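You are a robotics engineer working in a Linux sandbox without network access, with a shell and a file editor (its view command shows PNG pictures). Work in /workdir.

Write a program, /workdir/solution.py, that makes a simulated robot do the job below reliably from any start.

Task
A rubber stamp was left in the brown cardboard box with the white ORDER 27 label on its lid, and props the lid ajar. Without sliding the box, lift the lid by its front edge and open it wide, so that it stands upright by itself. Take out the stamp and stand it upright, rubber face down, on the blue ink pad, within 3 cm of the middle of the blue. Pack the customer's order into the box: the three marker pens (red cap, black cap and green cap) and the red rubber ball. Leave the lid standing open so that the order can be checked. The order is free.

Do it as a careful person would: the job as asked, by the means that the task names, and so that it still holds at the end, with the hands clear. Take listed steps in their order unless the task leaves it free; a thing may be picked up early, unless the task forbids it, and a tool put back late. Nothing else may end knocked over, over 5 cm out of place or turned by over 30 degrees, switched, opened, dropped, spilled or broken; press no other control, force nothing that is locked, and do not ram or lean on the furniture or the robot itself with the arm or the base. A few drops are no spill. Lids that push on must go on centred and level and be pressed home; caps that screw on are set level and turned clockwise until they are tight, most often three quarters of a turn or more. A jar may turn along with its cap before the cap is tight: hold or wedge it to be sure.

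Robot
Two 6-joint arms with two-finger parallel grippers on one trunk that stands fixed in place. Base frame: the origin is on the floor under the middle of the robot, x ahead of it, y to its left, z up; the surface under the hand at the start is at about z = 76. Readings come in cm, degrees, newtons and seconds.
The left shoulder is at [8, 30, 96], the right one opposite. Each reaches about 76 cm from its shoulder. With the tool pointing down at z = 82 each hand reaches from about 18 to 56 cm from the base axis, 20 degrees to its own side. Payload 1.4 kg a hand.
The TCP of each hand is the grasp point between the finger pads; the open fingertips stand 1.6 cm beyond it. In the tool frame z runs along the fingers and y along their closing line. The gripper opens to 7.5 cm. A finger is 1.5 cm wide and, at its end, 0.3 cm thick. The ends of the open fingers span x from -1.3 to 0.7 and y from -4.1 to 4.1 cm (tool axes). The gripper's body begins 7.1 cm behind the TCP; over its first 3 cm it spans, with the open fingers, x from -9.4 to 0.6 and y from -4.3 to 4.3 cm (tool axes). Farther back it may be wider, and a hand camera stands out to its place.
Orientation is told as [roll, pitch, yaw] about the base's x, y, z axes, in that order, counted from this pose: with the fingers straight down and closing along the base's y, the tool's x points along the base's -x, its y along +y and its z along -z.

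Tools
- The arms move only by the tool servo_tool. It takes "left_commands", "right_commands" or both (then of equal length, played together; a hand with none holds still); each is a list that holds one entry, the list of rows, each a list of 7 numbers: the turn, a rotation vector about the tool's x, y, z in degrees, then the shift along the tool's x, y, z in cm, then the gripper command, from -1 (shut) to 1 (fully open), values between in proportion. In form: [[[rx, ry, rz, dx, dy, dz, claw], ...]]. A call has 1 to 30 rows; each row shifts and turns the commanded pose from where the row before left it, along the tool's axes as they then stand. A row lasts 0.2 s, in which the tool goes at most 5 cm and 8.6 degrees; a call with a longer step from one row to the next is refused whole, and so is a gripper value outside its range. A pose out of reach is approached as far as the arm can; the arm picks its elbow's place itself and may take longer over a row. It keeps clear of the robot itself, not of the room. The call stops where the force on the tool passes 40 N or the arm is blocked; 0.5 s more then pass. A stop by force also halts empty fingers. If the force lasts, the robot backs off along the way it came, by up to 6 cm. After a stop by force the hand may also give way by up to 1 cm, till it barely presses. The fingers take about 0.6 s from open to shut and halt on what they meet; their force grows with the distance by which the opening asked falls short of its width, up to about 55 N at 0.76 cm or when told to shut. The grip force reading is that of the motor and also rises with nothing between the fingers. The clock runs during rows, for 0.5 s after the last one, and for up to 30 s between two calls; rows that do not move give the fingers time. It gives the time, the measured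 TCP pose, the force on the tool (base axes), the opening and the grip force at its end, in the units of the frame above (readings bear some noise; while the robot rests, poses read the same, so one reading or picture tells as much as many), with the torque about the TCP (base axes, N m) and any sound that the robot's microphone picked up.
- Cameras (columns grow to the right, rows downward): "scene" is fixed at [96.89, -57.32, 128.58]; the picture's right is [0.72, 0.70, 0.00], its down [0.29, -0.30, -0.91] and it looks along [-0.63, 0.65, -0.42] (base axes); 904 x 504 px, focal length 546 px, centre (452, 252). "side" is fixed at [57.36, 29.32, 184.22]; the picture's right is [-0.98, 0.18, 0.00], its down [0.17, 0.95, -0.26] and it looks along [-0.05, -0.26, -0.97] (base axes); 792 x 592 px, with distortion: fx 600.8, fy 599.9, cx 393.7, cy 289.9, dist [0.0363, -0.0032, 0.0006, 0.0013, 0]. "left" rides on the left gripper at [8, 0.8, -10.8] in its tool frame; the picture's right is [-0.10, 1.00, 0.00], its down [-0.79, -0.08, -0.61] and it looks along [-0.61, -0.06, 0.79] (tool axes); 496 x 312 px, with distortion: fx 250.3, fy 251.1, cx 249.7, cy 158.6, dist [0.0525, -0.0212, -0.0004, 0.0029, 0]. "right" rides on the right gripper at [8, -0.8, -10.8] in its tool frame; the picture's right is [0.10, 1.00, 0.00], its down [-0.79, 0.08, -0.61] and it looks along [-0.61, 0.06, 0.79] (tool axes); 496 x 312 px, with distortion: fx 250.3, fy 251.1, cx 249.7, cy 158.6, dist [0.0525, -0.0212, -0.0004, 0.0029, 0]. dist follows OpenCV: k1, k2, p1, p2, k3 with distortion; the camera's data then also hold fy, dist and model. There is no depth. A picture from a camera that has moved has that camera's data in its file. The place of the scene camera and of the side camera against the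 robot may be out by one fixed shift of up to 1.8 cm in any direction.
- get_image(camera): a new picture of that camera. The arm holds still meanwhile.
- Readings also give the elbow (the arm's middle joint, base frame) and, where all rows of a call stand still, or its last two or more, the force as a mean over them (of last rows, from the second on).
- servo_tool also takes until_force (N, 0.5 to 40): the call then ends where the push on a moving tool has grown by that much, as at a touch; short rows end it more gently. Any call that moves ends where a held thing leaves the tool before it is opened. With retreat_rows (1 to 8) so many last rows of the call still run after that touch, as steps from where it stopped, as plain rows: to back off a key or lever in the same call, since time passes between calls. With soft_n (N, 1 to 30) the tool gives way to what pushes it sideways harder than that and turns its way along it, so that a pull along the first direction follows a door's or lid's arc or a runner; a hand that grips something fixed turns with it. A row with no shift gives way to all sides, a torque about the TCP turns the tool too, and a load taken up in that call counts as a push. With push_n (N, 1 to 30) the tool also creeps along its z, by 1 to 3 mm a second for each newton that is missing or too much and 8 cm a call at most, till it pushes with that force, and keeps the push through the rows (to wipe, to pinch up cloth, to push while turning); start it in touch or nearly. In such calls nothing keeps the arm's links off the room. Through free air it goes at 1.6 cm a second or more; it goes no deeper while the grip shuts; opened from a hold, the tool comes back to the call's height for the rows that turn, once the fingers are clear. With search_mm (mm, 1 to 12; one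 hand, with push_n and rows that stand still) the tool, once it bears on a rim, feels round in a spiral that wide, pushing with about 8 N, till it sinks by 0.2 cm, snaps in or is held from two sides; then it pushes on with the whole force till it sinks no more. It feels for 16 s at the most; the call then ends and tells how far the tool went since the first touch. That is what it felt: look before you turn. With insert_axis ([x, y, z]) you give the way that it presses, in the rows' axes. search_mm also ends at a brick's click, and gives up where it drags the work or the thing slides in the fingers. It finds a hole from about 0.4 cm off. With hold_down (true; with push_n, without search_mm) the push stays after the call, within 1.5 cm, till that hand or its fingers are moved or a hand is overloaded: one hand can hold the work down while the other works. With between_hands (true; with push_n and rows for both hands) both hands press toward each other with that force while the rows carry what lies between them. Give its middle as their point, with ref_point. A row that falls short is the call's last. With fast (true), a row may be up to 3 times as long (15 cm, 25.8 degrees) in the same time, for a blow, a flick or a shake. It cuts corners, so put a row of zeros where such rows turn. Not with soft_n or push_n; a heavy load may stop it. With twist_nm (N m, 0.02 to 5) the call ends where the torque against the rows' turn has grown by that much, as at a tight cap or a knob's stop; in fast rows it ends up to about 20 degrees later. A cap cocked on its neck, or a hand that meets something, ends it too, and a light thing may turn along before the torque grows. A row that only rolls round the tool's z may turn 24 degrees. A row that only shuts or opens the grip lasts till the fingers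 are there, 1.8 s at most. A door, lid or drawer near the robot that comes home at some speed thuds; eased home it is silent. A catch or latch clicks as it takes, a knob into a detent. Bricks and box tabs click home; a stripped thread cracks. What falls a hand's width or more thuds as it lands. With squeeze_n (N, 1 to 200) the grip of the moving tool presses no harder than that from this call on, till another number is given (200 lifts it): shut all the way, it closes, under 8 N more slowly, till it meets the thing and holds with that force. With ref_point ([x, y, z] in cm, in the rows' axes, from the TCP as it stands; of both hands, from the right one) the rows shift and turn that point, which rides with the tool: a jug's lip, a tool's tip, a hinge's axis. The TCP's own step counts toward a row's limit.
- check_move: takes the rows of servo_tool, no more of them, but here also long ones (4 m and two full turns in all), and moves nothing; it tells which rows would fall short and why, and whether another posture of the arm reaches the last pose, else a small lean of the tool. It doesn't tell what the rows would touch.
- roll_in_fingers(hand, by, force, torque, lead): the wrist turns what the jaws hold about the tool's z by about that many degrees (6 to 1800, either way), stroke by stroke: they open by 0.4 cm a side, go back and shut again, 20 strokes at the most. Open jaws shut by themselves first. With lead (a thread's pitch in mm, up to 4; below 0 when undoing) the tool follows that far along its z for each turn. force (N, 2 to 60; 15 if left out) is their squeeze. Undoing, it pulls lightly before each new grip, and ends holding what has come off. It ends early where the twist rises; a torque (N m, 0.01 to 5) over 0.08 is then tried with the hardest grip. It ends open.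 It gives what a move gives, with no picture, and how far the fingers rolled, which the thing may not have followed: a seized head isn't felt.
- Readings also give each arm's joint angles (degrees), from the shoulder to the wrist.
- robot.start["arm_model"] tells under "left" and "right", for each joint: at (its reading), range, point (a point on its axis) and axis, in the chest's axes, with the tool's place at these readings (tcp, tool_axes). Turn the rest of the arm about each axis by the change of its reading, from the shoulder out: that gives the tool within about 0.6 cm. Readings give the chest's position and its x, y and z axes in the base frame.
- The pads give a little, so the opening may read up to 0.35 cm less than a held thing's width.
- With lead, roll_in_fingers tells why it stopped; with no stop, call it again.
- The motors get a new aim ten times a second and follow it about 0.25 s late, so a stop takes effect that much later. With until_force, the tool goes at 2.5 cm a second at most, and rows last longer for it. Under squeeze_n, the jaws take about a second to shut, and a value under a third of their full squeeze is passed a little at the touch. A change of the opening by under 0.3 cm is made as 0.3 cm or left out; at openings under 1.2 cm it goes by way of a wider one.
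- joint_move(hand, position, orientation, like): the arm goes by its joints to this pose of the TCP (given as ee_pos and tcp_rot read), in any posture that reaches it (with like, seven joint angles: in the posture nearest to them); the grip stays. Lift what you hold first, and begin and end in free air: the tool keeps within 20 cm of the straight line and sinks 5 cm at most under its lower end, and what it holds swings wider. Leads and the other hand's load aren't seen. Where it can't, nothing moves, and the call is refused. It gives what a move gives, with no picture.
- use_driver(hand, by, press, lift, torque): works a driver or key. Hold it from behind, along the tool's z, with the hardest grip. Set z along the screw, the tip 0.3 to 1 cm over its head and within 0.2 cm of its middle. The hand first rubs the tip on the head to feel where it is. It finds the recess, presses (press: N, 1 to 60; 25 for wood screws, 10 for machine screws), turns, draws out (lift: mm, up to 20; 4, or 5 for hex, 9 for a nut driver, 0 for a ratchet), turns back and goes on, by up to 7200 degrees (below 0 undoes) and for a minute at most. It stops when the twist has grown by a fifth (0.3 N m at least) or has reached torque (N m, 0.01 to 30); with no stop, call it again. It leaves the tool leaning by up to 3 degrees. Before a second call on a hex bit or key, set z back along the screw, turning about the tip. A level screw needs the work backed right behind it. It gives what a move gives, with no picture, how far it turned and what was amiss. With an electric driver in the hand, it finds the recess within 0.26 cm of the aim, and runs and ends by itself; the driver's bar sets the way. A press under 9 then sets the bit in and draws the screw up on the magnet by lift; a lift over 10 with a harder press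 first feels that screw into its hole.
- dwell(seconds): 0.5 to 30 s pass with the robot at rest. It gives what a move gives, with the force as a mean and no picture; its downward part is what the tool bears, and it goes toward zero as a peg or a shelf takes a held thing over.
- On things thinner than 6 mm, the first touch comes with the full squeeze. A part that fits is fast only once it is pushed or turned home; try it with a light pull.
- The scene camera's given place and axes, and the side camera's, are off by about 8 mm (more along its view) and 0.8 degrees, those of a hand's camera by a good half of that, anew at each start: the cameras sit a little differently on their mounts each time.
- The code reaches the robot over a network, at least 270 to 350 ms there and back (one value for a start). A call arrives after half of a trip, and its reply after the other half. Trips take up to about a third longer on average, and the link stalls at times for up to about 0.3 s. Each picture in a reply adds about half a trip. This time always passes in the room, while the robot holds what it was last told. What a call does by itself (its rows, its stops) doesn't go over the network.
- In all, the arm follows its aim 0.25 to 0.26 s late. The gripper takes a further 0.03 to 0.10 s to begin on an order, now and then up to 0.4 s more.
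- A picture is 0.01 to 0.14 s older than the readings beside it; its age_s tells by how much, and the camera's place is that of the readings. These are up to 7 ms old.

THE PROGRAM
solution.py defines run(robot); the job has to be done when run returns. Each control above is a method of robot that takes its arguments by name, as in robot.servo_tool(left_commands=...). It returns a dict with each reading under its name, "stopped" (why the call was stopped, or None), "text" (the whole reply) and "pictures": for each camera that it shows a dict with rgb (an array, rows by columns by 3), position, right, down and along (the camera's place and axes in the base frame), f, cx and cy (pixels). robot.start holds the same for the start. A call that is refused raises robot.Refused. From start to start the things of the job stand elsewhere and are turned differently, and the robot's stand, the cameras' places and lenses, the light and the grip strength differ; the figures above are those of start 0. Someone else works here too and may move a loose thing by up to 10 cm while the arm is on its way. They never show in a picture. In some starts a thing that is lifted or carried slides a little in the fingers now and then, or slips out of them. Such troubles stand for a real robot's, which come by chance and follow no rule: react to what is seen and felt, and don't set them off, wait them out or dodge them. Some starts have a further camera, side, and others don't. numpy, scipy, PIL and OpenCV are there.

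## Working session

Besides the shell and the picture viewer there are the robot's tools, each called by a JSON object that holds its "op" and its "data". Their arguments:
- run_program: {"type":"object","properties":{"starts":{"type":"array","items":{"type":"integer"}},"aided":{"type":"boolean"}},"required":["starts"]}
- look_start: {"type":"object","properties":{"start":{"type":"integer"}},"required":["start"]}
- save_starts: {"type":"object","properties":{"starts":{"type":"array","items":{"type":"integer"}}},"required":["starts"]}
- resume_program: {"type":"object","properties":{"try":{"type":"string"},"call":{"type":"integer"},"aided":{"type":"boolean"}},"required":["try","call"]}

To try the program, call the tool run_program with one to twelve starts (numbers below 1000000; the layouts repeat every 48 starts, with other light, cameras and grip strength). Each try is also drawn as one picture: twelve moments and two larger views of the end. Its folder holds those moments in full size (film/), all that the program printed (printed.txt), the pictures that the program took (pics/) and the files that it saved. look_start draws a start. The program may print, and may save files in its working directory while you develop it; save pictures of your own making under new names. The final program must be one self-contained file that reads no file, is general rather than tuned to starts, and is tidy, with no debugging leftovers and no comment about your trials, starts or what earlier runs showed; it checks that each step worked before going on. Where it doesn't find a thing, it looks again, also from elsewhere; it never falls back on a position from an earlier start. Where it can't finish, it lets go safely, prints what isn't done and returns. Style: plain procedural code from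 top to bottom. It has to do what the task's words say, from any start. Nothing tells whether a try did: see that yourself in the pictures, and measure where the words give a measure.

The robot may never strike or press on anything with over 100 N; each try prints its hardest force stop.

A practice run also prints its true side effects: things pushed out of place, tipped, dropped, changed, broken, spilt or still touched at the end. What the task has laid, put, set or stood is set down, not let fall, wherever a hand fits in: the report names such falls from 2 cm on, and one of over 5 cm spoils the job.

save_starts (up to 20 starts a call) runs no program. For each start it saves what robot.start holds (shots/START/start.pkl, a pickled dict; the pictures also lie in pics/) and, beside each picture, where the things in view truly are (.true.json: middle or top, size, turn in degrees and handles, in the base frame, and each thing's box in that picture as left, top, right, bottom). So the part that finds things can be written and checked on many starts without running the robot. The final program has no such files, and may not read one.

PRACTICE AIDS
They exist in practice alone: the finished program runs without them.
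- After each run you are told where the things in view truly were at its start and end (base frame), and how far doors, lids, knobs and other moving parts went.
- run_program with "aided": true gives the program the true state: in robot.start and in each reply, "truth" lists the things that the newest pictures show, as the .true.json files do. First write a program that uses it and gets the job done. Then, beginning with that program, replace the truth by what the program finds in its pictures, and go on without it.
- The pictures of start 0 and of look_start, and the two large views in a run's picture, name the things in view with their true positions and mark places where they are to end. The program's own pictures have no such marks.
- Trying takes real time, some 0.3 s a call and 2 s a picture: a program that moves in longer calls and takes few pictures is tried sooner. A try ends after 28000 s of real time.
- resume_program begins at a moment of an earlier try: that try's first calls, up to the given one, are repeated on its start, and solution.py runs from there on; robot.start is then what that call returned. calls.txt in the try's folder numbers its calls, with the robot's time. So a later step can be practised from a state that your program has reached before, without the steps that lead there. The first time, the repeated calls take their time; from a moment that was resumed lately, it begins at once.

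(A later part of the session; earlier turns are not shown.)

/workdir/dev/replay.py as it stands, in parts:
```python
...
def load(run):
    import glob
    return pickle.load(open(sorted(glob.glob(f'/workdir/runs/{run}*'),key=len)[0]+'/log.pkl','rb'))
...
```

```bash
cd /workdir && python3 - <<'E'
import pickle,numpy as np
np.set_printoptions(precision=1,suppress=True,linewidth=200)
st,log=pickle.load(open('runs/020_start124/log.pkl','rb'))
for i,(t,k,r) in enumerate(log):
    if i+1 in (65,66,67,74,75,76,77,172,173,174,175,176,177,178,179,180,181,182,183,184,185,186):
        print(i+1,t,{a:(len(b[0]) if 'commands' in a else b) for a,b in k.items()}, r.get('right_ee_pos'), r.get('right_joint angles'), r.get('left_ee_pos'))
        if t=='servo_tool': print('    ',r['text'][:500].replace('\n',' | '))
E
```

```text
65 get_image {'camera': 'right'} None None None
66 servo_tool {'right_commands': 11} [12.01, -36.35, 96.97] [-41.3, -40.9, 0.0, 132.3, 79.8, 91.8, -3.7] [29.12, 42.15, 98.01]
     time: 206.7 | left_ee_pos: [29.12, 42.15, 98.01] | left_tcp_rot: [0.5, -11.9, 27.3] | left_wrist_force: [-0.7, -0.2, 1.1] | left_torque: [-0.01, -0.02, -0.03] | left_width: 7.5 | left_finger_force: 0.2 | left_joint angles: [-27.4, -3.8, 0.0, 107.3, 64.6, 90.5, -0.1] | left_elbow: [6.2, 30.08, 122.3] | right_ee_pos: [12.01, -36.35, 96.97] | right_tcp_rot: [-2.4, -8.8, -37.5] | right_wrist_force: [-2.8, -2.4, 0.3] | right_torque: [-0.01, 0.03, 0.05] | right_width: 7.5 | right_finger_force: 0.2 | right_joint angles: [-41.3, -40
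67 dwell {'seconds': 0.5} [12.01, -36.34, 96.97] [-41.2, -40.9, 0.0, 132.3, 79.8, 91.8, -3.7] [29.12, 42.15, 98.01]
74 servo_tool {'right_commands': 4} [13.3, -37.56, 98.27] [-17.7, -42.5, 0.0, 131.3, 80.3, 99.4, -31.1] [29.01, 41.94, 98.57]
     time: 228.0 | left_ee_pos: [29.01, 41.94, 98.57] | left_tcp_rot: [0.4, -12.9, 27.7] | left_wrist_force: [0.9, 1.3, 0.8] | left_torque: [-0.02, -0.04, -0.03] | left_width: 7.5 | left_finger_force: 0.0 | left_joint angles: [-27.2, -5.1, 0.0, 107.3, 64.9, 90.6, 0.5] | left_elbow: [5.7, 29.8, 122.31] | right_ee_pos: [13.3, -37.56, 98.27] | right_tcp_rot: [-13.7, -4.5, 13.1] | right_wrist_force: [1.6, 0.6, 1.3] | right_torque: [-0.01, 0.01, 0.06] | right_width: 7.5 | right_finger_force: 0.0 | right_joint angles: [-17.7, -42.5, 0.
75 get_image {'camera': 'right'} None None None
76 servo_tool {'right_commands': 24} [13.29, -37.56, 98.26] [-17.7, -42.5, 0.0, 131.3, 80.3, 99.4, -31.1] [29.01, 41.94, 98.57]
     time: 230.6 | left_ee_pos: [29.01, 41.94, 98.57] | left_tcp_rot: [0.4, -12.9, 27.7] | left_wrist_force: [1.6, 1.4, 0.0] | left_torque: [-0.04, -0.03, 0.0] | left_width: 7.5 | left_finger_force: 0.0 | left_joint angles: [-27.2, -5.1, 0.0, 107.3, 64.9, 90.6, 0.5] | left_elbow: [5.7, 29.8, 122.31] | right_ee_pos: [13.29, -37.56, 98.26] | right_tcp_rot: [-13.6, -4.5, 13.1] | right_wrist_force: [1.3, 1.0, 1.4] | right_torque: [-0.02, -0.03, 0.02] | right_width: 7.5 | right_finger_force: 0.0 | right_joint angles: [-17.7, -42.5, 0.
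77 dwell {'seconds': 0.5} [13.29, -37.56, 98.25] [-17.7, -42.5, 0.0, 131.3, 80.3, 99.4, -31.1] [29.01, 41.94, 98.58]
172 get_image {'camera': 'right'} None None None
173 get_image {'camera': 'side'} None None None
174 servo_tool {'right_commands': 15} [39.88, -49.47, 84.75] [-30.3, 35.0, 0.0, 88.5, 50.8, 93.2, 15.9] [28.96, 42.26, 97.62]
     time: 451.0 | left_ee_pos: [28.96, 42.26, 97.62] | left_tcp_rot: [0.7, -11.4, 27.2] | left_wrist_force: [0.0, -0.1, 0.7] | left_torque: [0.01, 0.0, -0.01] | left_width: 7.5 | left_finger_force: 0.1 | left_joint angles: [-27.6, -3.6, 0.0, 108.0, 64.1, 90.6, -0.4] | left_elbow: [6.31, 30.18, 122.32] | right_ee_pos: [39.88, -49.47, 84.75] | right_tcp_rot: [-1.5, -6.4, -46.3] | right_wrist_force: [-1.6, -0.7, 26.3] | right_torque: [0.19, 0.08, -0.04] | right_width: 1.6 | right_finger_force: 28.1 | right_joint angles: [-30.3, 35.
175 dwell {'seconds': 0.5} [39.88, -49.47, 84.74] [-30.3, 35.0, 0.0, 88.5, 50.7, 93.2, 15.9] [28.96, 42.26, 97.62]
176 get_image {'camera': 'right'} None None None
177 servo_tool {'right_commands': 30} [48.19, -15.9, 82.99] [20.3, 51.0, 0.0, 65.2, 59.9, 92.2, -10.3] [28.95, 42.28, 97.62]
     time: 460.0 | left_ee_pos: [28.95, 42.28, 97.62] | left_tcp_rot: [0.7, -11.4, 27.3] | left_wrist_force: [-1.1, -0.1, 0.7] | left_torque: [-0.04, 0.0, 0.0] | left_width: 7.5 | left_finger_force: 0.1 | left_joint angles: [-27.7, -3.6, 0.0, 108.0, 64.1, 90.6, -0.4] | left_elbow: [6.31, 30.18, 122.32] | right_ee_pos: [48.19, -15.9, 82.99] | right_tcp_rot: [-2.8, -3.5, 30.6] | right_wrist_force: [4.2, -2.5, 6.8] | right_torque: [-0.01, 0.06, -0.07] | right_width: 1.6 | right_finger_force: 27.4 | right_joint angles: [20.3, 51.0, 0
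178 servo_tool {'right_commands': 3} [48.22, -15.83, 82.59] [20.5, 50.8, 0.0, 66.4, 58.4, 92.4, -10.3] [28.96, 42.27, 97.62]
     time: 461.4 | left_ee_pos: [28.96, 42.27, 97.62] | left_tcp_rot: [0.7, -11.4, 27.2] | left_wrist_force: [-0.1, -0.3, 0.1] | left_torque: [-0.02, 0.01, 0.02] | left_width: 7.5 | left_finger_force: 0.1 | left_joint angles: [-27.6, -3.6, 0.0, 108.0, 64.1, 90.6, -0.4] | left_elbow: [6.31, 30.18, 122.32] | right_ee_pos: [48.22, -15.83, 82.59] | right_tcp_rot: [-3.1, -3.9, 30.8] | right_wrist_force: [3.1, -1.7, 20.4] | right_torque: [0.01, 0.29, -0.09] | right_width: 1.6 | right_finger_force: 27.3 | right_joint angles: [20.5, 50.8
179 get_image {'camera': 'right'} None None None
180 servo_tool {'right_commands': 8} [48.32, -15.89, 81.99] [20.8, 51.2, 0.0, 67.1, 57.2, 93.6, -10.3] [28.96, 42.27, 97.62]
     time: 464.5 | left_ee_pos: [28.96, 42.27, 97.62] | left_tcp_rot: [0.7, -11.4, 27.2] | left_wrist_force: [-0.1, -0.1, 0.4] | left_torque: [-0.01, 0.03, 0.03] | left_width: 7.5 | left_finger_force: 0.2 | left_joint angles: [-27.6, -3.6, 0.0, 108.0, 64.1, 90.6, -0.4] | left_elbow: [6.31, 30.18, 122.32] | right_ee_pos: [48.32, -15.89, 81.99] | right_tcp_rot: [-4.4, -3.8, 31.1] | right_wrist_force: [-3.8, -4.2, 29.2] | right_torque: [0.01, 0.3, -0.06] | right_width: 1.6 | right_finger_force: 28.0 | right_joint angles: [20.8, 51.2
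181 servo_tool {'right_commands': 6} [52.41, -13.54, 80.01] [21.2, 53.8, 0.0, 66.8, 45.1, 92.1, -10.9] [28.96, 42.27, 97.62]
     time: 466.5 | left_ee_pos: [28.96, 42.27, 97.62] | left_tcp_rot: [0.7, -11.4, 27.2] | left_wrist_force: [-0.4, 0.2, 0.4] | left_torque: [0.0, 0.03, 0.01] | left_width: 7.5 | left_finger_force: 0.0 | left_joint angles: [-27.6, -3.6, 0.0, 108.0, 64.1, 90.6, -0.4] | left_elbow: [6.31, 30.18, 122.32] | right_ee_pos: [52.41, -13.54, 80.01] | right_tcp_rot: [-4.8, -13.7, 32.5] | right_wrist_force: [1.5, -4.3, 29.3] | right_torque: [-0.26, 1.43, 0.06] | right_width: 1.6 | right_finger_force: 27.7 | right_joint angles: [21.2, 53.8, 
182 servo_tool {'right_commands': 9} [51.88, -13.51, 80.17] [21.3, 51.9, 0.0, 70.0, 43.2, 91.5, -11.3] [28.96, 42.26, 97.62]
     time: 469.1 | left_ee_pos: [28.96, 42.26, 97.62] | left_tcp_rot: [0.7, -11.4, 27.2] | left_wrist_force: [0.0, 0.3, 1.0] | left_torque: [-0.07, 0.02, 0.01] | left_width: 7.5 | left_finger_force: 0.0 | left_joint angles: [-27.6, -3.6, 0.0, 108.0, 64.1, 90.6, -0.4] | left_elbow: [6.31, 30.18, 122.32] | right_ee_pos: [51.88, -13.51, 80.17] | right_tcp_rot: [-4.4, -14.3, 32.9] | right_wrist_force: [4.8, -2.6, 23.7] | right_torque: [-0.3, 0.82, 0.09] | right_width: 1.6 | right_finger_force: 27.1 | right_joint angles: [21.3, 51.9, 
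183 servo_tool {'right_commands': 8} [51.42, -13.32, 79.52] [21.6, 53.2, 0.0, 68.8, 44.8, 91.3, -11.3] [28.96, 42.27, 97.62]
     time: 471.6 | left_ee_pos: [28.96, 42.27, 97.62] | left_tcp_rot: [0.7, -11.4, 27.2] | left_wrist_force: [-0.5, -1.3, 0.3] | left_torque: [-0.05, 0.0, 0.03] | left_width: 7.5 | left_finger_force: 0.1 | left_joint angles: [-27.6, -3.6, 0.0, 108.0, 64.1, 90.6, -0.4] | left_elbow: [6.31, 30.18, 122.32] | right_ee_pos: [51.42, -13.32, 79.52] | right_tcp_rot: [-3.9, -12.7, 33.2] | right_wrist_force: [7.7, -4.3, 24.8] | right_torque: [-0.1, 0.64, 0.16] | right_width: 1.6 | right_finger_force: 27.1 | right_joint angles: [21.6, 53.2,
184 servo_tool {'right_commands': 6} [52.17, -13.58, 80.91] [21.6, 51.7, 0.0, 68.6, 44.7, 92.8, -11.9] [28.96, 42.26, 97.62]
     time: 473.5 | left_ee_pos: [28.96, 42.26, 97.62] | left_tcp_rot: [0.7, -11.4, 27.2] | left_wrist_force: [0.0, -0.7, -0.2] | left_torque: [-0.01, 0.0, -0.01] | left_width: 7.5 | left_finger_force: 0.0 | left_joint angles: [-27.6, -3.6, 0.0, 108.0, 64.1, 90.6, -0.4] | left_elbow: [6.31, 30.18, 122.32] | right_ee_pos: [52.17, -13.58, 80.91] | right_tcp_rot: [-5.9, -14.1, 33.9] | right_wrist_force: [1.7, 0.5, 5.6] | right_torque: [-0.09, 0.27, -0.04] | right_width: 1.6 | right_finger_force: 27.3 | right_joint angles: [21.6, 51.7
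185 servo_tool {'right_commands': 4, 'until_force': 12} [52.18, -13.79, 81.11] [21.5, 51.7, 0.0, 68.2, 45.4, 93.1, -12.0] [28.96, 42.25, 97.62]
     time: 475.4 | left_ee_pos: [28.96, 42.25, 97.62] | left_tcp_rot: [0.7, -11.4, 27.2] | left_wrist_force: [0.1, 0.1, 0.1] | left_torque: [-0.01, 0.01, -0.04] | left_width: 7.5 | left_finger_force: 0.1 | left_joint angles: [-27.6, -3.6, 0.0, 108.0, 64.1, 90.6, -0.4] | left_elbow: [6.31, 30.18, 122.32] | right_ee_pos: [52.18, -13.79, 81.11] | right_tcp_rot: [-6.2, -13.8, 33.8] | right_wrist_force: [0.8, 0.2, 0.4] | right_torque: [-0.08, 0.09, 0.01] | right_width: 1.6 | right_finger_force: 28.3 | right_joint angles: [21.5, 51.7, 
186 servo_tool {'right_commands': 2} [52.3, -13.78, 81.18] [21.4, 51.6, 0.0, 68.2, 45.1, 93.1, -12.0] [28.96, 42.25, 97.62]
     time: 476.8 | left_ee_pos: [28.96, 42.25, 97.62] | left_tcp_rot: [0.7, -11.4, 27.2] | left_wrist_force: [0.1, 0.9, 0.8] | left_mean force: [0.29, 0.04, 0.41] | left_torque: [0.02, 0.05, 0.01] | left_width: 7.5 | left_finger_force: 0.1 | left_joint angles: [-27.6, -3.6, 0.0, 108.0, 64.1, 90.6, -0.4] | left_elbow: [6.31, 30.18, 122.32] | right_ee_pos: [52.3, -13.78, 81.18] | right_tcp_rot: [-6.2, -14.1, 33.7] | right_wrist_force: [2.0, 0.4, 0.9] | right_mean force: [2.54, 0.42, 1.69] | right_torque: [0.02, 0.14, 0.01] | right_
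```

```bash
cd /workdir && python3 - <<'E'
import pickle,numpy as np
np.set_printoptions(precision=1,suppress=True,linewidth=200)
st,log=pickle.load(open('runs/020_start124/log.pkl','rb'))
for i,(t,k,r) in enumerate(log):
    if i+1 in (64,66,74,76,171,174,178,180,181,182,183,184):
        if t=='servo_tool':
            tx=r['text']
            lines=[l for l in tx.split('\n') if not l.startswith(('left_','right_','time','chest'))]
            print(i+1,' | '.join(lines)[:700])
E
tail -60 runs/020_start124/out.txt | cut -c1-150; ls runs/020_start124
```

```text
64 right hand out of reach, approached as far as the arm can: row 10 (row 10: the arm would meet the robot's body; short by 0.4 cm and 0.0 degrees) | right joints allow a turn about the tool's z of: [80.0, 0.0]
66 right hand out of reach, approached as far as the arm can: row 5 (row 5: the arm would meet the robot's body; short by 0.4 cm and 4.0 degrees) | right joints allow a turn about the tool's z of: [0.0, -10.0]
74 right hand out of reach, approached as far as the arm can: row 2 (row 2: the arm would meet the robot's body; short by 0.6 cm and 2.0 degrees) | right joints allow a turn about the tool's z of: [110.0, 0.0]
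76 right hand out of reach, approached as far as the arm can: row 2 (row 2: the arm would meet the robot's body; short by 0.4 cm and 4.0 degrees) | right joints allow a turn about the tool's z of: [110.0, 0.0]
171 right joints allow a turn about the tool's z of: [100.0, -140.0]
174 right joints allow a turn about the tool's z of: [100.0, -140.0]
178 right joints allow a turn about the tool's z of: [130.0, -110.0]
180 right joints allow a turn about the tool's z of: [130.0, -110.0]
181 right joints allow a turn about the tool's z of: [130.0, -110.0]
182 right joints allow a turn about the tool's z of: [130.0, -110.0]
183 right joints allow a turn about the tool's z of: [130.0, -110.0]
184 right joints allow a turn about the tool's z of: [130.0, -110.0] | stops so far: 1 | stopped in row 6 (right hand): the arm was blocked (hand on something outside); the commanded pose is now the measured one
[407 1037s] find black pen right (([ 41.  -45.3 77.1]) 110 ([1.39 0.5  0.48 0.45]))
[407 1037s] find black pen right (([ 41.  -45.3 77.1]) 110 ([1.39 0.5  0.48 0.45]))
[409 1041s] find stamp right (([ 12.7 -35.3 77.5]) -41 ([0.29 1.   0.25 0.  ]))
[409 1041s] find stamp right (([ 12.6 -35.5 77.5]) -41 ([0.29 1.   0.25 0.  ]))
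[409 1041s] find black pen right (([ 41.5 -44.9 77.1]) 122 ([1.52 0.57 0.69 0.45]))
[409 1041s] find black pen right (([ 41.  -44.2 77.1]) 122 ([1.66 0.5  0.87 0.45]))
[411 1048s] find stamp side (([ 48.2 -32.7 82.2]) 0 ([1.08 0.79 0.78 0.32]))
[411 1048s] find stamp side (([ 61.4 -17.1 82.2]) 1 ([1.69 1.   0.99 1.  ]))
[414 1057s] find pad right (([62.4 -6.9 77.4]) 17 ([1.76 0.93 1.   1.  ]))
[414 1057s] find ball right (([ 45.3 -17.8 78.2]) 4 ([0.07 1.   0.03 0.  ]))
[414 1057s] find ball right (([ 59.8 -17.1 78.2]) 0 ([1.34 0.75 0.73 1.  ]))
[414 1057s] find stamp right (([ 61.4 -16.4 82.2]) 6 ([1.73 1.   1.   0.98]))
[415 1064s] plan stamp right pad 3.2 6.0 tilt 40.06
[417 1068s] find pad right (([61.9 -7.1 77.4]) 18 ([1.68 1.   0.94 1.  ]))
[417 1068s] find stamp right (([ 61.2 -16.4 82.2]) 12 ([1.77 0.86 0.98 1.  ]))
[420 1074s] find pad right (([62.  -7.5 77.4]) 17 ([1.51 1.   0.98 0.7 ]))
[420 1074s] find stamp right (([ 60.6 -16.8 82.2]) 12 ([1.78 0.9  1.   1.  ]))
[421 1079s] at [0.06 0.08 0.15]
[422 1081s] closed 2.98 35.0 tips 4.86
[424 1084s] grip stamp 2.98 [0.2 0.  0. ] [1.51 0.75 0.97 1.  ] [1.46 0.75 0.89 1.  ]
[424 1084s] place stamp pad 1.74 [ 93.   -44.73  24.83   7.54] tilt 40.78
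[426 1087s] grip stamp 2.98 [0.  0.4 0. ] [1.5  0.72 0.97 1.  ] [1.41 0.72 0.85 1.  ]
[426 1087s] find pad right (([62.5 -7.  77.4]) 21 ([1.69 0.18 1.   0.51]))
[427 1087s] find pad side (([61.8 -6.8 77.4]) 21 ([1.73 0.43 1.   0.69]))
[428 1087s] find pad scene (([63.1 -7.  77.4]) 17 ([1.66 0.93 0.89 1.  ]))
[432 1098s] down [ 0.21 -0.05  0.41]
[438 1109s] find pad right (([62.4 -6.6 77.4]) 18 ([1.58 0.86 1.   0.71]))
[438 1109s] find ball right (([ 43.3 -20.5 78.2]) 5 ([2.09 0.   0.   1.  ]))
[438 1109s] find ball right (([ 43.9 -20.2 78.2]) 6 ([1.73 0.21 0.01 0.89]))
[438 1109s] find stamp right (([62.5 -6.8 83.6]) 21 ([1.74 1.   1.   1.  ]))
[440 1113s] find pad right (([62.  -7.3 77.4]) 19 ([1.59 0.61 1.   0.58]))
[440 1113s] find pad right (([62.4 -7.4 77.4]) 15 ([1.7  0.5  0.99 0.69]))
[440 1113s] find ball right (([ 45.2 -18.6 78.2]) 9 ([0.07 1.   0.03 0.  ]))
[440 1113s] find ball right (([ 45.1 -18.3 78.2]) 3 ([0.07 1.   0.03 0.  ]))
[440 1113s] find stamp right (([62.2 -7.4 83.6]) 25 ([1.8  0.59 1.   0.82]))
[440 1113s] find stamp right (([62.2 -7.4 83.6]) 25 ([1.8  0.59 1.   0.82]))
[442 1122s] find pad right (([61.7 -7.  77.4]) 17 ([1.39 0.82 0.71 0.76]))
[442 1122s] find pad right (([61.8 -7.  77.4]) 16 ([1.5  0.82 0.85 0.76]))
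[442 1122s] find ball right (([ 47.  -18.  78.2]) 5 ([0.07 1.   0.03 0.  ]))
[442 1122s] find ball right (([ 47.1 -18.1 78.2]) 2 ([0.07 1.   0.03 0.  ]))
[442 1122s] find stamp right (([61.8 -7.5 83.6]) 20 ([1.74 1.   1.   1.  ]))
[444 1128s] find ball right (([ 44.9 -20.1 78.2]) 5 ([0.11 1.   0.07 0.  ]))
[444 1128s] find ball right (([ 59.9 -11.  79.7]) 5 ([1.18 0.75 0.52 1.  ]))
[446 1132s] find ball right (([ 44.6 -17.9 78.2]) 4 ([0.08 1.   0.04 0.  ]))
[446 1132s] find ball right (([ 44.6 -17.9 78.2]) 4 ([0.08 1.   0.04 0.  ]))
[448 1136s] find ball side (([ 50.1 -35.9 78.4]) -8 ([1.59 0.83 1.   1.  ]))
[451 1142s] find ball right (([ 50.2 -35.4 78.4]) -16 ([1.74 1.   1.   1.  ]))
[452 1142s] tray side 0 [ 2.15 -0.36  0.63] [0.97 0.37 1.   0.54]
[454 1147s] find pad right (([62.2 -7.  77.4]) 17 ([1.64 0.79 1.   0.76]))
[454 1147s] find stamp right (([62.3 -7.2 83.6]) 21 ([1.74 1.   1.   1.  ]))
[456 1150s] find pad right (([62.6 -6.7 77.4]) 16 ([1.63 0.82 1.   0.76]))
[456 1150s] find stamp right (([62.3 -6.8 83.6]) 23 ([1.74 1.   1.   1.  ]))
[458 1156s] find ball right (([ 50.5 -35.8 78.4]) -15 ([1.69 0.88 0.9  1.  ]))
[458 1156s] find red pen right (([ 42.8 -47.2 77.1]) -50 ([1.7 1.  1.  1. ]))
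[458 1156s] find black pen right (([ 40.4 -43.6 77.1]) 172 ([0.84 0.96 0.49 0.42]))
[458 1156s] find black pen right (([ 55.4 -39.9 77.1]) 103 ([1.56 0.86 0.99 0.89]))
[458 1156s] find green pen right (([ 46.5 -46.7 77.1]) -68 ([1.74 1.   1.   1.  ]))
[462 1162s] lid 95.5
[466 1171s] undone []
cpu 252
calls.txt
film
film.png
log.pkl
out.txt
pics
printed.txt
solution.py
states.pkl
```

View /workdir/runs/020_start124/film.png

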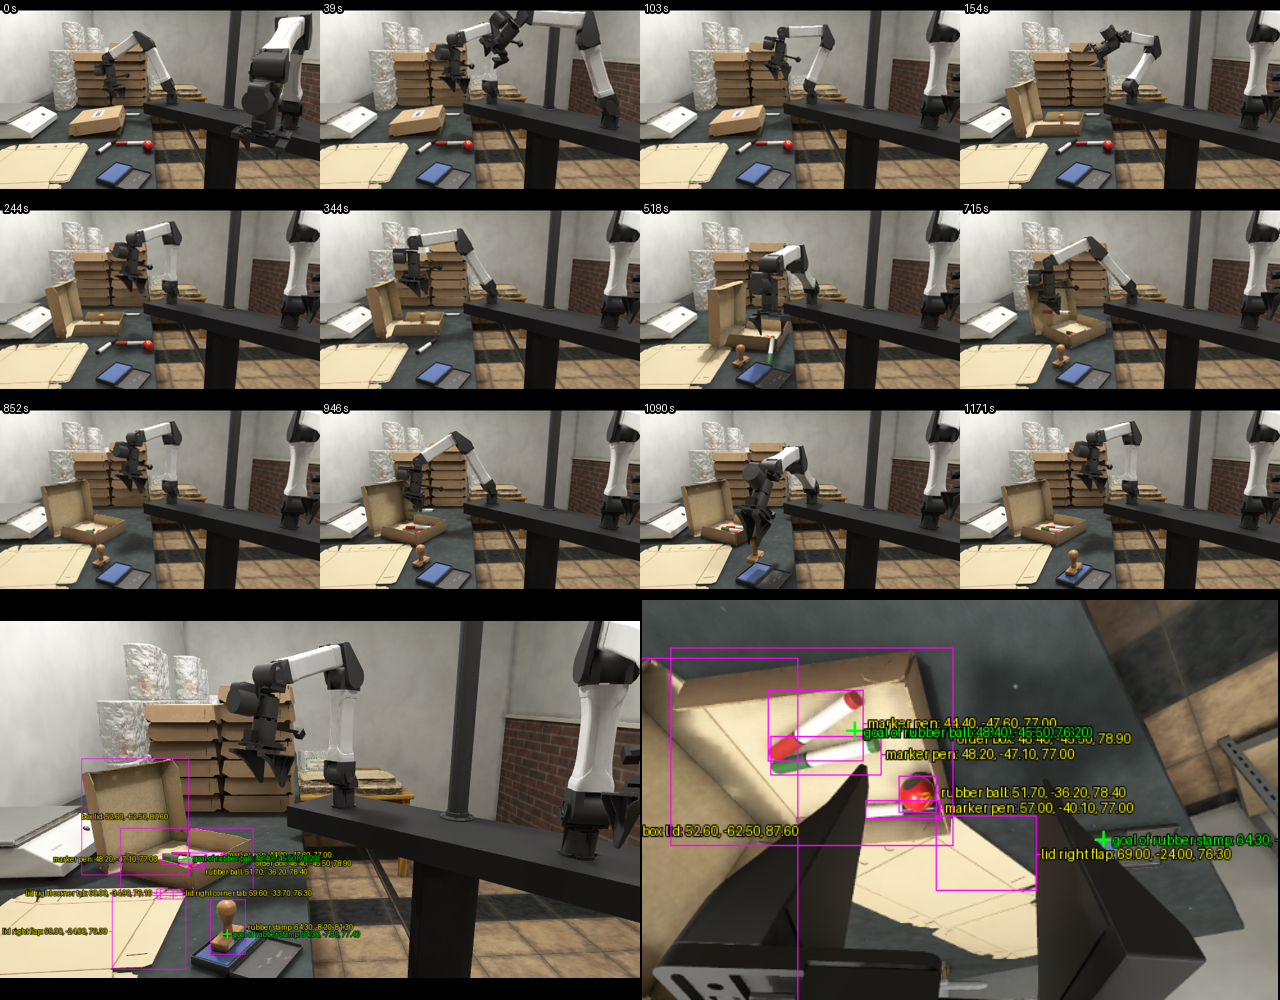

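```bash
cd /workdir && cat src/f_things.py
```

```text
# ---------------------------------------------------------------- finding things in pictures
# A shape is a list of outline samples (where the colour changes), spots of known colour, and balls that fill it.

PENS = ('red pen', 'black pen', 'green pen')
ORDER = ('ball',) + PENS
NAMES = ('pad', 'stamp') + ORDER
KNOB_HEIGHT, PAD_HEIGHT, TRAY_FLOOR = 6.2, 1.45, 0.2

# Least and greatest log(red/green), log(blue/green), log(red/blue) and log(green) of a colour.
COLOURS = {'white': ((-0.1, -0.12, -0.13, 4.2), (0.1, 0.1, 0.16, 9)),
           'red': ((0.33, -0.25, 0.3, 0), (9, 0.2, 9, 9)),
           'green': ((-9, -9, -0.4, 0), (-0.14, -0.12, 0.3, 9)),
           'black': ((-0.09, -0.11, -0.13, 0), (0.12, 0.12, 0.16, 4.85)),
           'ball': ((0.2, -9, 0.45, 0), (9, 0.25, 9, 9)),
           'blue': ((-9, 0.2, -9, 0), (-0.1, 9, -0.42, 9)),
           'wood': ((0.16, -0.8, 0.41, 0), (0.6, -0.21, 1.3, 9)),
           'card': ((0.02, -0.45, 0.15, 0), (0.35, -0.1, 0.7, 9))}

# How a colour stands out from the ground: two sets of weights for the log colours, and the most that any other edge counts.
CONTRASTS = {'white': (0, 0, 4, -5, 0, 5, -1), 'red': (3, -3, 0) * 2 + (-1,), 'green': (-3, 6, -3) * 2 + (-1,),
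             'black': (0,) * 6 + (1,), 'ball': (4, -2, -2, 0, -0.8, -0.8, -1), 'blue': (-3.5, 0, 3.5) * 2 + (-1,),
             'wood': (5, 0, -5) * 2 + (0.7,), 'card': (0,) * 6 + (1,)}


def round_edge(colour, axis, stations, turns=(0, 180), bulge=0.0):
    """Outline samples of a round part at (distance along the axis, radius); turn 90 is the axis' end."""
    return [np.r_[np.multiply(axis, t), axis, r, np.radians(turn), bulge, np.zeros(6), CONTRASTS[colour]]
            for t, r in stations for turn in turns]


def straight_edge(colour, a, b, spacing, faces=(0, 0, 0, 0, 0, 0)):
    """Samples of an edge; with the normals of its two faces, it counts only where it bounds the view of the part."""
    P, D, _ = wire([(a, b, UP)], spacing)
    return [np.r_[p, d, 0, 0, 0, faces, CONTRASTS[colour]] for p, d in zip(P, D)]


def brick_edges(colour, middle, half, spacing):
    rows, axes = [], np.eye(3)
    for i, j, k in ((0, 1, 2), (1, 2, 0), (2, 0, 1)):
        for a, b in itertools.product((-1, 1), repeat=2):
            centre = middle + (a * axes[j] + b * axes[k]) * half
            if half[i] > 0.5:
                rows += straight_edge(colour, centre - axes[i] * half, centre + axes[i] * half, spacing, np.r_[a * axes[j], b * axes[k]])
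    return rows


def make_shape(outline, spots, balls=(), rests=(), yaws=(0,), plain=1.0):
    """Rests are the turns and heights in which the thing can lie; plain is the share of it that is sure to show its colour."""
    return {'outline': np.array(outline), 'spots': [(colour, np.array(P, float)) for colour, P in spots], 'plain': plain,
            'balls': np.array(balls, float), 'rests': rests, 'yaws': np.array(yaws, float)}


def pen_shape(colour):
    """x runs along the pen towards its cap."""
    x = [1, 0, 0]
    outline = (round_edge('white', x, [(t, 0.87) for t in np.linspace(-5.4, 1.5, 7)])
               + round_edge('white', x, [(-5.9, 0)], (270, 270), 0.87) + round_edge('white', x, [(2.0, 0)], (90, 90), 0.9)
               + round_edge(colour, x, [(t, 0.93) for t in (2.7, 3.7, 4.7, 5.7)]) + round_edge(colour, x, [(5.85, 0.9)], (60, 120)))
    spots = [('white', [(t, 0, 0.4) for t in (0, -1.2, -3.5, -4.6, 1)]), (colour, [(t, 0, 0.3) for t in (3, 3.8, 4.6, 5.4, 6)])]
    return make_shape(outline, spots, [(t, 0, 0, 0.92) for t in np.linspace(-5.85, 5.85, 11)],
                      [(np.eye(3), 0.9)], range(0, 360, 10))


def stamp_shape():
    """The origin is the middle of the knob, z runs from the rubber to the knob and x along the block."""
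    outline = (round_edge('wood', UP, [(0, 1.53)], range(-22, 203, 22)) + round_edge('wood', UP, [(-1.4, 1.2), (-2.3, 0.85), (-3.3, 0.7)])
               + brick_edges('wood', np.array([0, 0, -5.12]), np.array([3.0, 1.42, 0.72]), 1.1))
    spots = [('wood', [(0, 0, 0), (0.6, 0, 0), (-0.6, 0, 0), (0, 0.6, 0), (0, -0.6, 0), (0, 0, -1.5)]),
             ('wood', [(x, y, -4.6) for x in (-2.2, -1.2, 1.2, 2.2) for y in (-0.7, 0.7)])]
    balls = [(0, 0, 0, 1.55), (0, 0, -1.5, 1.2), (0, 0, -3, 0.8)] + [(x, y, -5.3, 0.9) for x in (-2.2, -0.75, 0.75, 2.2) for y in (-0.6, 0.6)]
    return make_shape(outline, spots, balls, [(np.eye(3), KNOB_HEIGHT), (rot([90, 0, 0]), 1.52), (rot([0, 109, 0]), 1.52)], range(0, 360, 15))


def tray_shape():
    x, y, z = TRAY_FRONT, TRAY_HALF, TRAY_WALL
    edges = [([x, -10, 0], [x, 10, 0])]
    for k in (-1, 1):
        edges += [([x, k * 2.4, z], [x, k * 10.2, z]), ([-19.5, k * y, z - 0.15], [-2.7, k * y, z - 0.15]),
                  ([-22.5, k * y, 0], [-1.5, k * y, 0]), ([x, k * y, 0.3], [x, k * y, z - 0.5]), ([-2.2, k * y, 5.1], [-0.4, k * y, 1])]
    return make_shape([row for a, b in edges for row in straight_edge('card', a, b, 1.5)],
                      [('card', [(u, v, 2) for u in (-21, -15, -9, -3) for v in (-8.5, 0, 8.5)])])


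def lid_shape():
    edges = [([LID_FRONT, -11, LID_TOP], [LID_FRONT, 11, LID_TOP]), (LID_EDGE - [0, 9.3, 0], LID_EDGE + [0, 9.3, 0])]
    for k in (-1, 1):
        corner = LID_CORNER * [1, k, 1]
        edges += [([LID_FRONT, k * LID_HALF, LID_TOP], [-8, k * LID_HALF, LID_TOP]), ([-21.7, k * LID_SKIRT, 0.41], [-8, k * LID_SKIRT, 0.41]),
                  (LID_EDGE + [0, k * 9.6, 0], corner), ([-21.7, k * LID_SKIRT, 0.41], corner), (corner, [LID_FRONT, k * LID_HALF, LID_TOP])]
    return make_shape([row for a, b in edges for row in straight_edge('card', a, b, 1.3)],
                      [('card', [(-23, y, z) for y in (-9, -6, 0, 6, 9) for z in (1.5, 5.5)])])


SHAPES = {name: pen_shape(name.split()[0]) for name in PENS}
SHAPES['stamp'], SHAPES['tray'], SHAPES['lid'] = stamp_shape(), tray_shape(), lid_shape()
SHAPES['ball'] = make_shape(round_edge('ball', [0.6, 0.64, 0.48], [(0, 2.25)], range(0, 360, 15)),
                            [('ball', 1.9 * unit(list(itertools.product((-1, 0, 1), repeat=3))))], [(0, 0, 0, 2.25)], [(np.eye(3), 2.25)], plain=0.45)
SHAPES['pad'] = make_shape(brick_edges('blue', np.zeros(3), np.array([4.8, 2.9, 0.02]), 1.0),
                           [('blue', [(x, y, 0) for x in (0, -3.5, 3.5) for y in (0, -1.8, 1.8)])], (), [(np.eye(3), PAD_HEIGHT)], range(0, 180, 10))


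def screened(blocks, origin, P):
    """Which points lie behind a block, seen from the origin."""
    behind = np.zeros(P.shape[:-1], bool)
    P = P - 0.7 * unit(P - origin)
    for T, half, rounding in blocks:
        a, half = apply(T, origin), half + rounding
        d = apply(T, P) - a + 1e-9
        near, far = (-half * np.sign(d) - a) / d, (half * np.sign(d) - a) / d
        behind |= np.maximum(near.max(-1), 0) < np.minimum(far.min(-1), 1)
    return behind


def overlaps(balls, origins, P):
    """Which lines of sight through the points meet one of the balls."""
    centres = balls[:, :3] - origins
    along = unit(P - origins) @ np.swapaxes(centres, -1, -2)
    return ((centres ** 2).sum(-1)[:, None] - along ** 2 < balls[:, 3] ** 2).any(-1)


def colours_at(cam, P):
    """Balanced log colours at points (poses by samples), and which of them the picture shows."""
    if 'log' not in cam:
        gain = np.exp(-np.median(S['casts'].get(cam['name'], [np.zeros(3)]), 0))
        cam['log'] = np.log(np.minimum(cam['rgb'] * gain, 255 * gain.min()) + 12).astype(np.float32)
    uv = project(cam, P).astype(np.float32)
    found = [cv2.remap(cam['log'], part[..., 0], part[..., 1], cv2.INTER_LINEAR) for part in np.array_split(uv, len(uv) // 30000 + 1)]
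    return np.concatenate(found), in_view(cam, uv, 1)


def has_colour(L, colour):
    low, high = COLOURS[colour]
    features = L @ np.array([[1, -1, 0], [0, -1, 1], [1, 0, -1], [0, 1, 0]]).T
    return np.clip(0.5 + np.minimum(features - low, high - features).min(-1) / 0.06, 0, 1)


def judge(cam, shape, T, step, screens):
    """For poses T: the score, the share of the outline in view, how well that is marked, and the worst colour match."""
    rows, origin = shape['outline'], cam['T'][:3, 3]
    centre, axis, radius, turn, bulge, one, two, first, second, most = np.split(rows, [3, 6, 7, 8, 9, 12, 15, 18, 21], axis=1)
    sight = centre - apply(inv(T), origin[None])
    step = np.maximum(step, 1.3 * np.linalg.norm(sight, axis=-1, keepdims=True) / cam['K'][0, 0])
    sight = unit(sight)
    side = unit(np.cross(axis, sight))
    out = np.cos(turn) * side + np.sin(turn) * np.cross(sight, side)
    out *= np.where((out * (one + two)).sum(-1, keepdims=True) < 0, -1, 1)
    counts = (sight * one).sum(-1) * (sight * two).sum(-1) <= 0
    edge = centre + radius * out + bulge * np.cross(axis, side)
    if shape is SHAPES['stamp']:
        counts &= ~overlaps(shape['balls'], apply(inv(T), origin[None]), edge + 0.35 * out)
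    (inner, shown), (outer, beside) = (colours_at(cam, apply(T, edge + k * step * out)) for k in (-1, 1))
    shown &= beside & counts & ~screened(screens, origin, apply(T, edge))
    change = inner - outer
    plain = np.abs(change).mean(-1) * 4 + np.abs(change[..., 0] - change[..., 2]) * 4
    marked = np.max([(change * first).sum(-1), (change * second).sum(-1), np.minimum(plain, most[:, 0])], 0).clip(-0.5, 1)
    score = (np.where(shown, marked, 0.35) * counts).sum(1) / counts.sum(1)
    worst = np.ones(len(T))
    for colour, P in shape['spots']:
        L, seen = colours_at(cam, apply(T, P))
        seen &= ~screened(screens, origin, apply(T, P))
        match = np.minimum(np.where(seen, has_colour(L, colour), 0.45).mean(1) / shape['plain'], 1)
        score += 0.7 * match / len(shape['spots'])
        worst = np.minimum(worst, match)
    return score, shown.sum(1) / counts.sum(1), (marked * shown).sum(1) / np.maximum(shown.sum(1), 1), worst


def sharpen(cam, shape, poses, spread, screens, step=0.45):
    """Close in on the best of poses(x), starting round x = 0; returns the pose and its verdict."""
    x, spread = np.zeros(len(spread)), np.array(spread, float)
    for _ in range(8):
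        tries = x + spread * PICK.normal(size=(160, len(x)))
        best = tries[np.argsort(-judge(cam, shape, poses(tries), step, screens)[0])[:14]]
        x, spread, step = best.mean(0), 0.3 * spread + 0.7 * best.std(0), max(0.13, 0.8 * step)
    T = poses(x[None])
    return T[0], [v[0] for v in judge(cam, shape, T, 0.35, screens)]


def ring(centre, radius):
    return centre + np.vstack([np.zeros(3), rot(np.arange(0, 360, 30)[:, None] * UP) @ [radius, 0, 0]])


def slid(T):
    """Poses near T, shifted in x and y and turned about the vertical."""
    return lambda x: pose(rot(x[:, 2:] * UP) @ T[:3, :3], T[:3, 3] + x * [1, 1, 0])


def in_tray(P, margin=0.0):
    Q = apply(inv(S['box']), P)
    return (Q[..., 0] > TRAY_FRONT + margin) & (Q[..., 0] < -margin) & (np.abs(Q[..., 1]) < TRAY_HALF - margin)


def near_box(P):
    """Which places lie in the part of the bench where things are looked for."""
    Q = apply(inv(S['box']), P)[..., :2]
    return ((Q > [-42, -41]) & (Q < [15, 72])).all(-1)


def support(P):
    """Height of what a thing stands on at these places."""
    z = TABLE + TRAY_FLOOR * in_tray(P)
    if 'pad' in S['things']:
        z = z + PAD_HEIGHT * (np.abs(apply(inv(S['things']['pad']), P)[..., :2]) < [5.5, 3.6]).all(-1)
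    return z


def screens_for(cam, name=None):
    """What may stand between this camera and the thing that is looked for."""
    screens = box_blocks() + [b for hand in SIDE if hand != cam['hand'] for b in arm_blocks(hand)]
    screens += [b for tall in ('stamp', 'ball') if tall != name and tall in S['things'] for b in thing_blocks(tall, S['things'][tall])]
    for hand in SIDE:
        if S[hand]['holds'] not in (None, name):
            screens += thing_blocks(S[hand]['holds'], where(hand) @ inv(S[hand]['grip']))
    return screens


def convincing(verdict, share, marked=0.84, colour=0.55):
    return verdict[1] > share and verdict[2] > marked and verdict[3] > colour


def find(cam, name, centre, reach, share=0.55):
    """The pose of a thing that rests within reach of the centre, or None.

    A wide search asks for a better match. What is out of view is not held against the thing's last pose."""
    shape, screens, last = SHAPES[name], screens_for(cam, name), S['things'].get(name)
    steps = np.arange(-reach, reach + 0.1, 0.5)
    grid = np.stack(np.broadcast_arrays(centre[0] + steps[:, None], centre[1] + steps, 0.0), -1).reshape(-1, 3)
    allowed = near_box(grid)
    for spot in [] if cam['hand'] else S['empty'].get(name, []):
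        allowed &= np.linalg.norm(grid[:, :2] - spot[:2], axis=1) > 4
    grid = grid[allowed]
    ground, found = (TABLE if name == 'pad' else support(grid)), []
    for R, height in shape['rests'] if len(grid) else ():
        grid[:, 2] = ground + height
        L, shown = colours_at(cam, grid[:, None] + ring(np.zeros(3), {'pad': 2.5, 'ball': 1.2}.get(name, 0))[::3])
        P = grid[((has_colour(L, shape['spots'][0][0]) > 0.5) & shown).any(1) | (reach < 3)]
        T = pose(rot(shape['yaws'][:, None] * UP) @ R, P[:, None]).reshape(-1, 4, 4)
        if name in PENS and last is not None and reach < 3:
            T = T[T[:, :3, 0] @ last[:3, 0] > 0]
        for colour, spots in shape['spots'][::-1]:
            if len(T):
                L, shown = colours_at(cam, apply(T, spots[::2]))
                T = T[np.where(shown, has_colour(L, colour), 0.5).mean(1) > 0.45 * shape['plain']]
        if not len(T):
            continue
        T = T[PICK.permutation(len(T))[:30000]]
        score = np.concatenate([judge(cam, shape, part, 0.5, screens)[0] for part in np.array_split(T, len(T) // 3000 + 1)])
        for _ in range(2):
            best = T[score.argmax()]
            if score.max() > 0.75:
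                found.append(sharpen(cam, shape, slid(best), (0.4, 0.4, 6), screens))
            score[np.linalg.norm(T[:, :3, 3] - best[:3, 3], axis=1) < 2] = 0
    if last is not None:
        found.append(sharpen(cam, shape, slid(last), (0.35, 0.35, 3), screens))
        found[-1][1][0] += 1.04 - found[-1][1][1]
    found.sort(key=lambda f: -f[1][0] - 0.1 * f[0][2, 2])
    found and dbg('find', name, cam['name'], *[(T[:3, 3].round(1), round(yaw_of(T)), np.array(v)) for T, v in found[:1]])  # dbg
    return next((T for T, verdict in found if convincing(verdict, share, *((0.72, 0.4) if reach < 3 else ()))), None)
```

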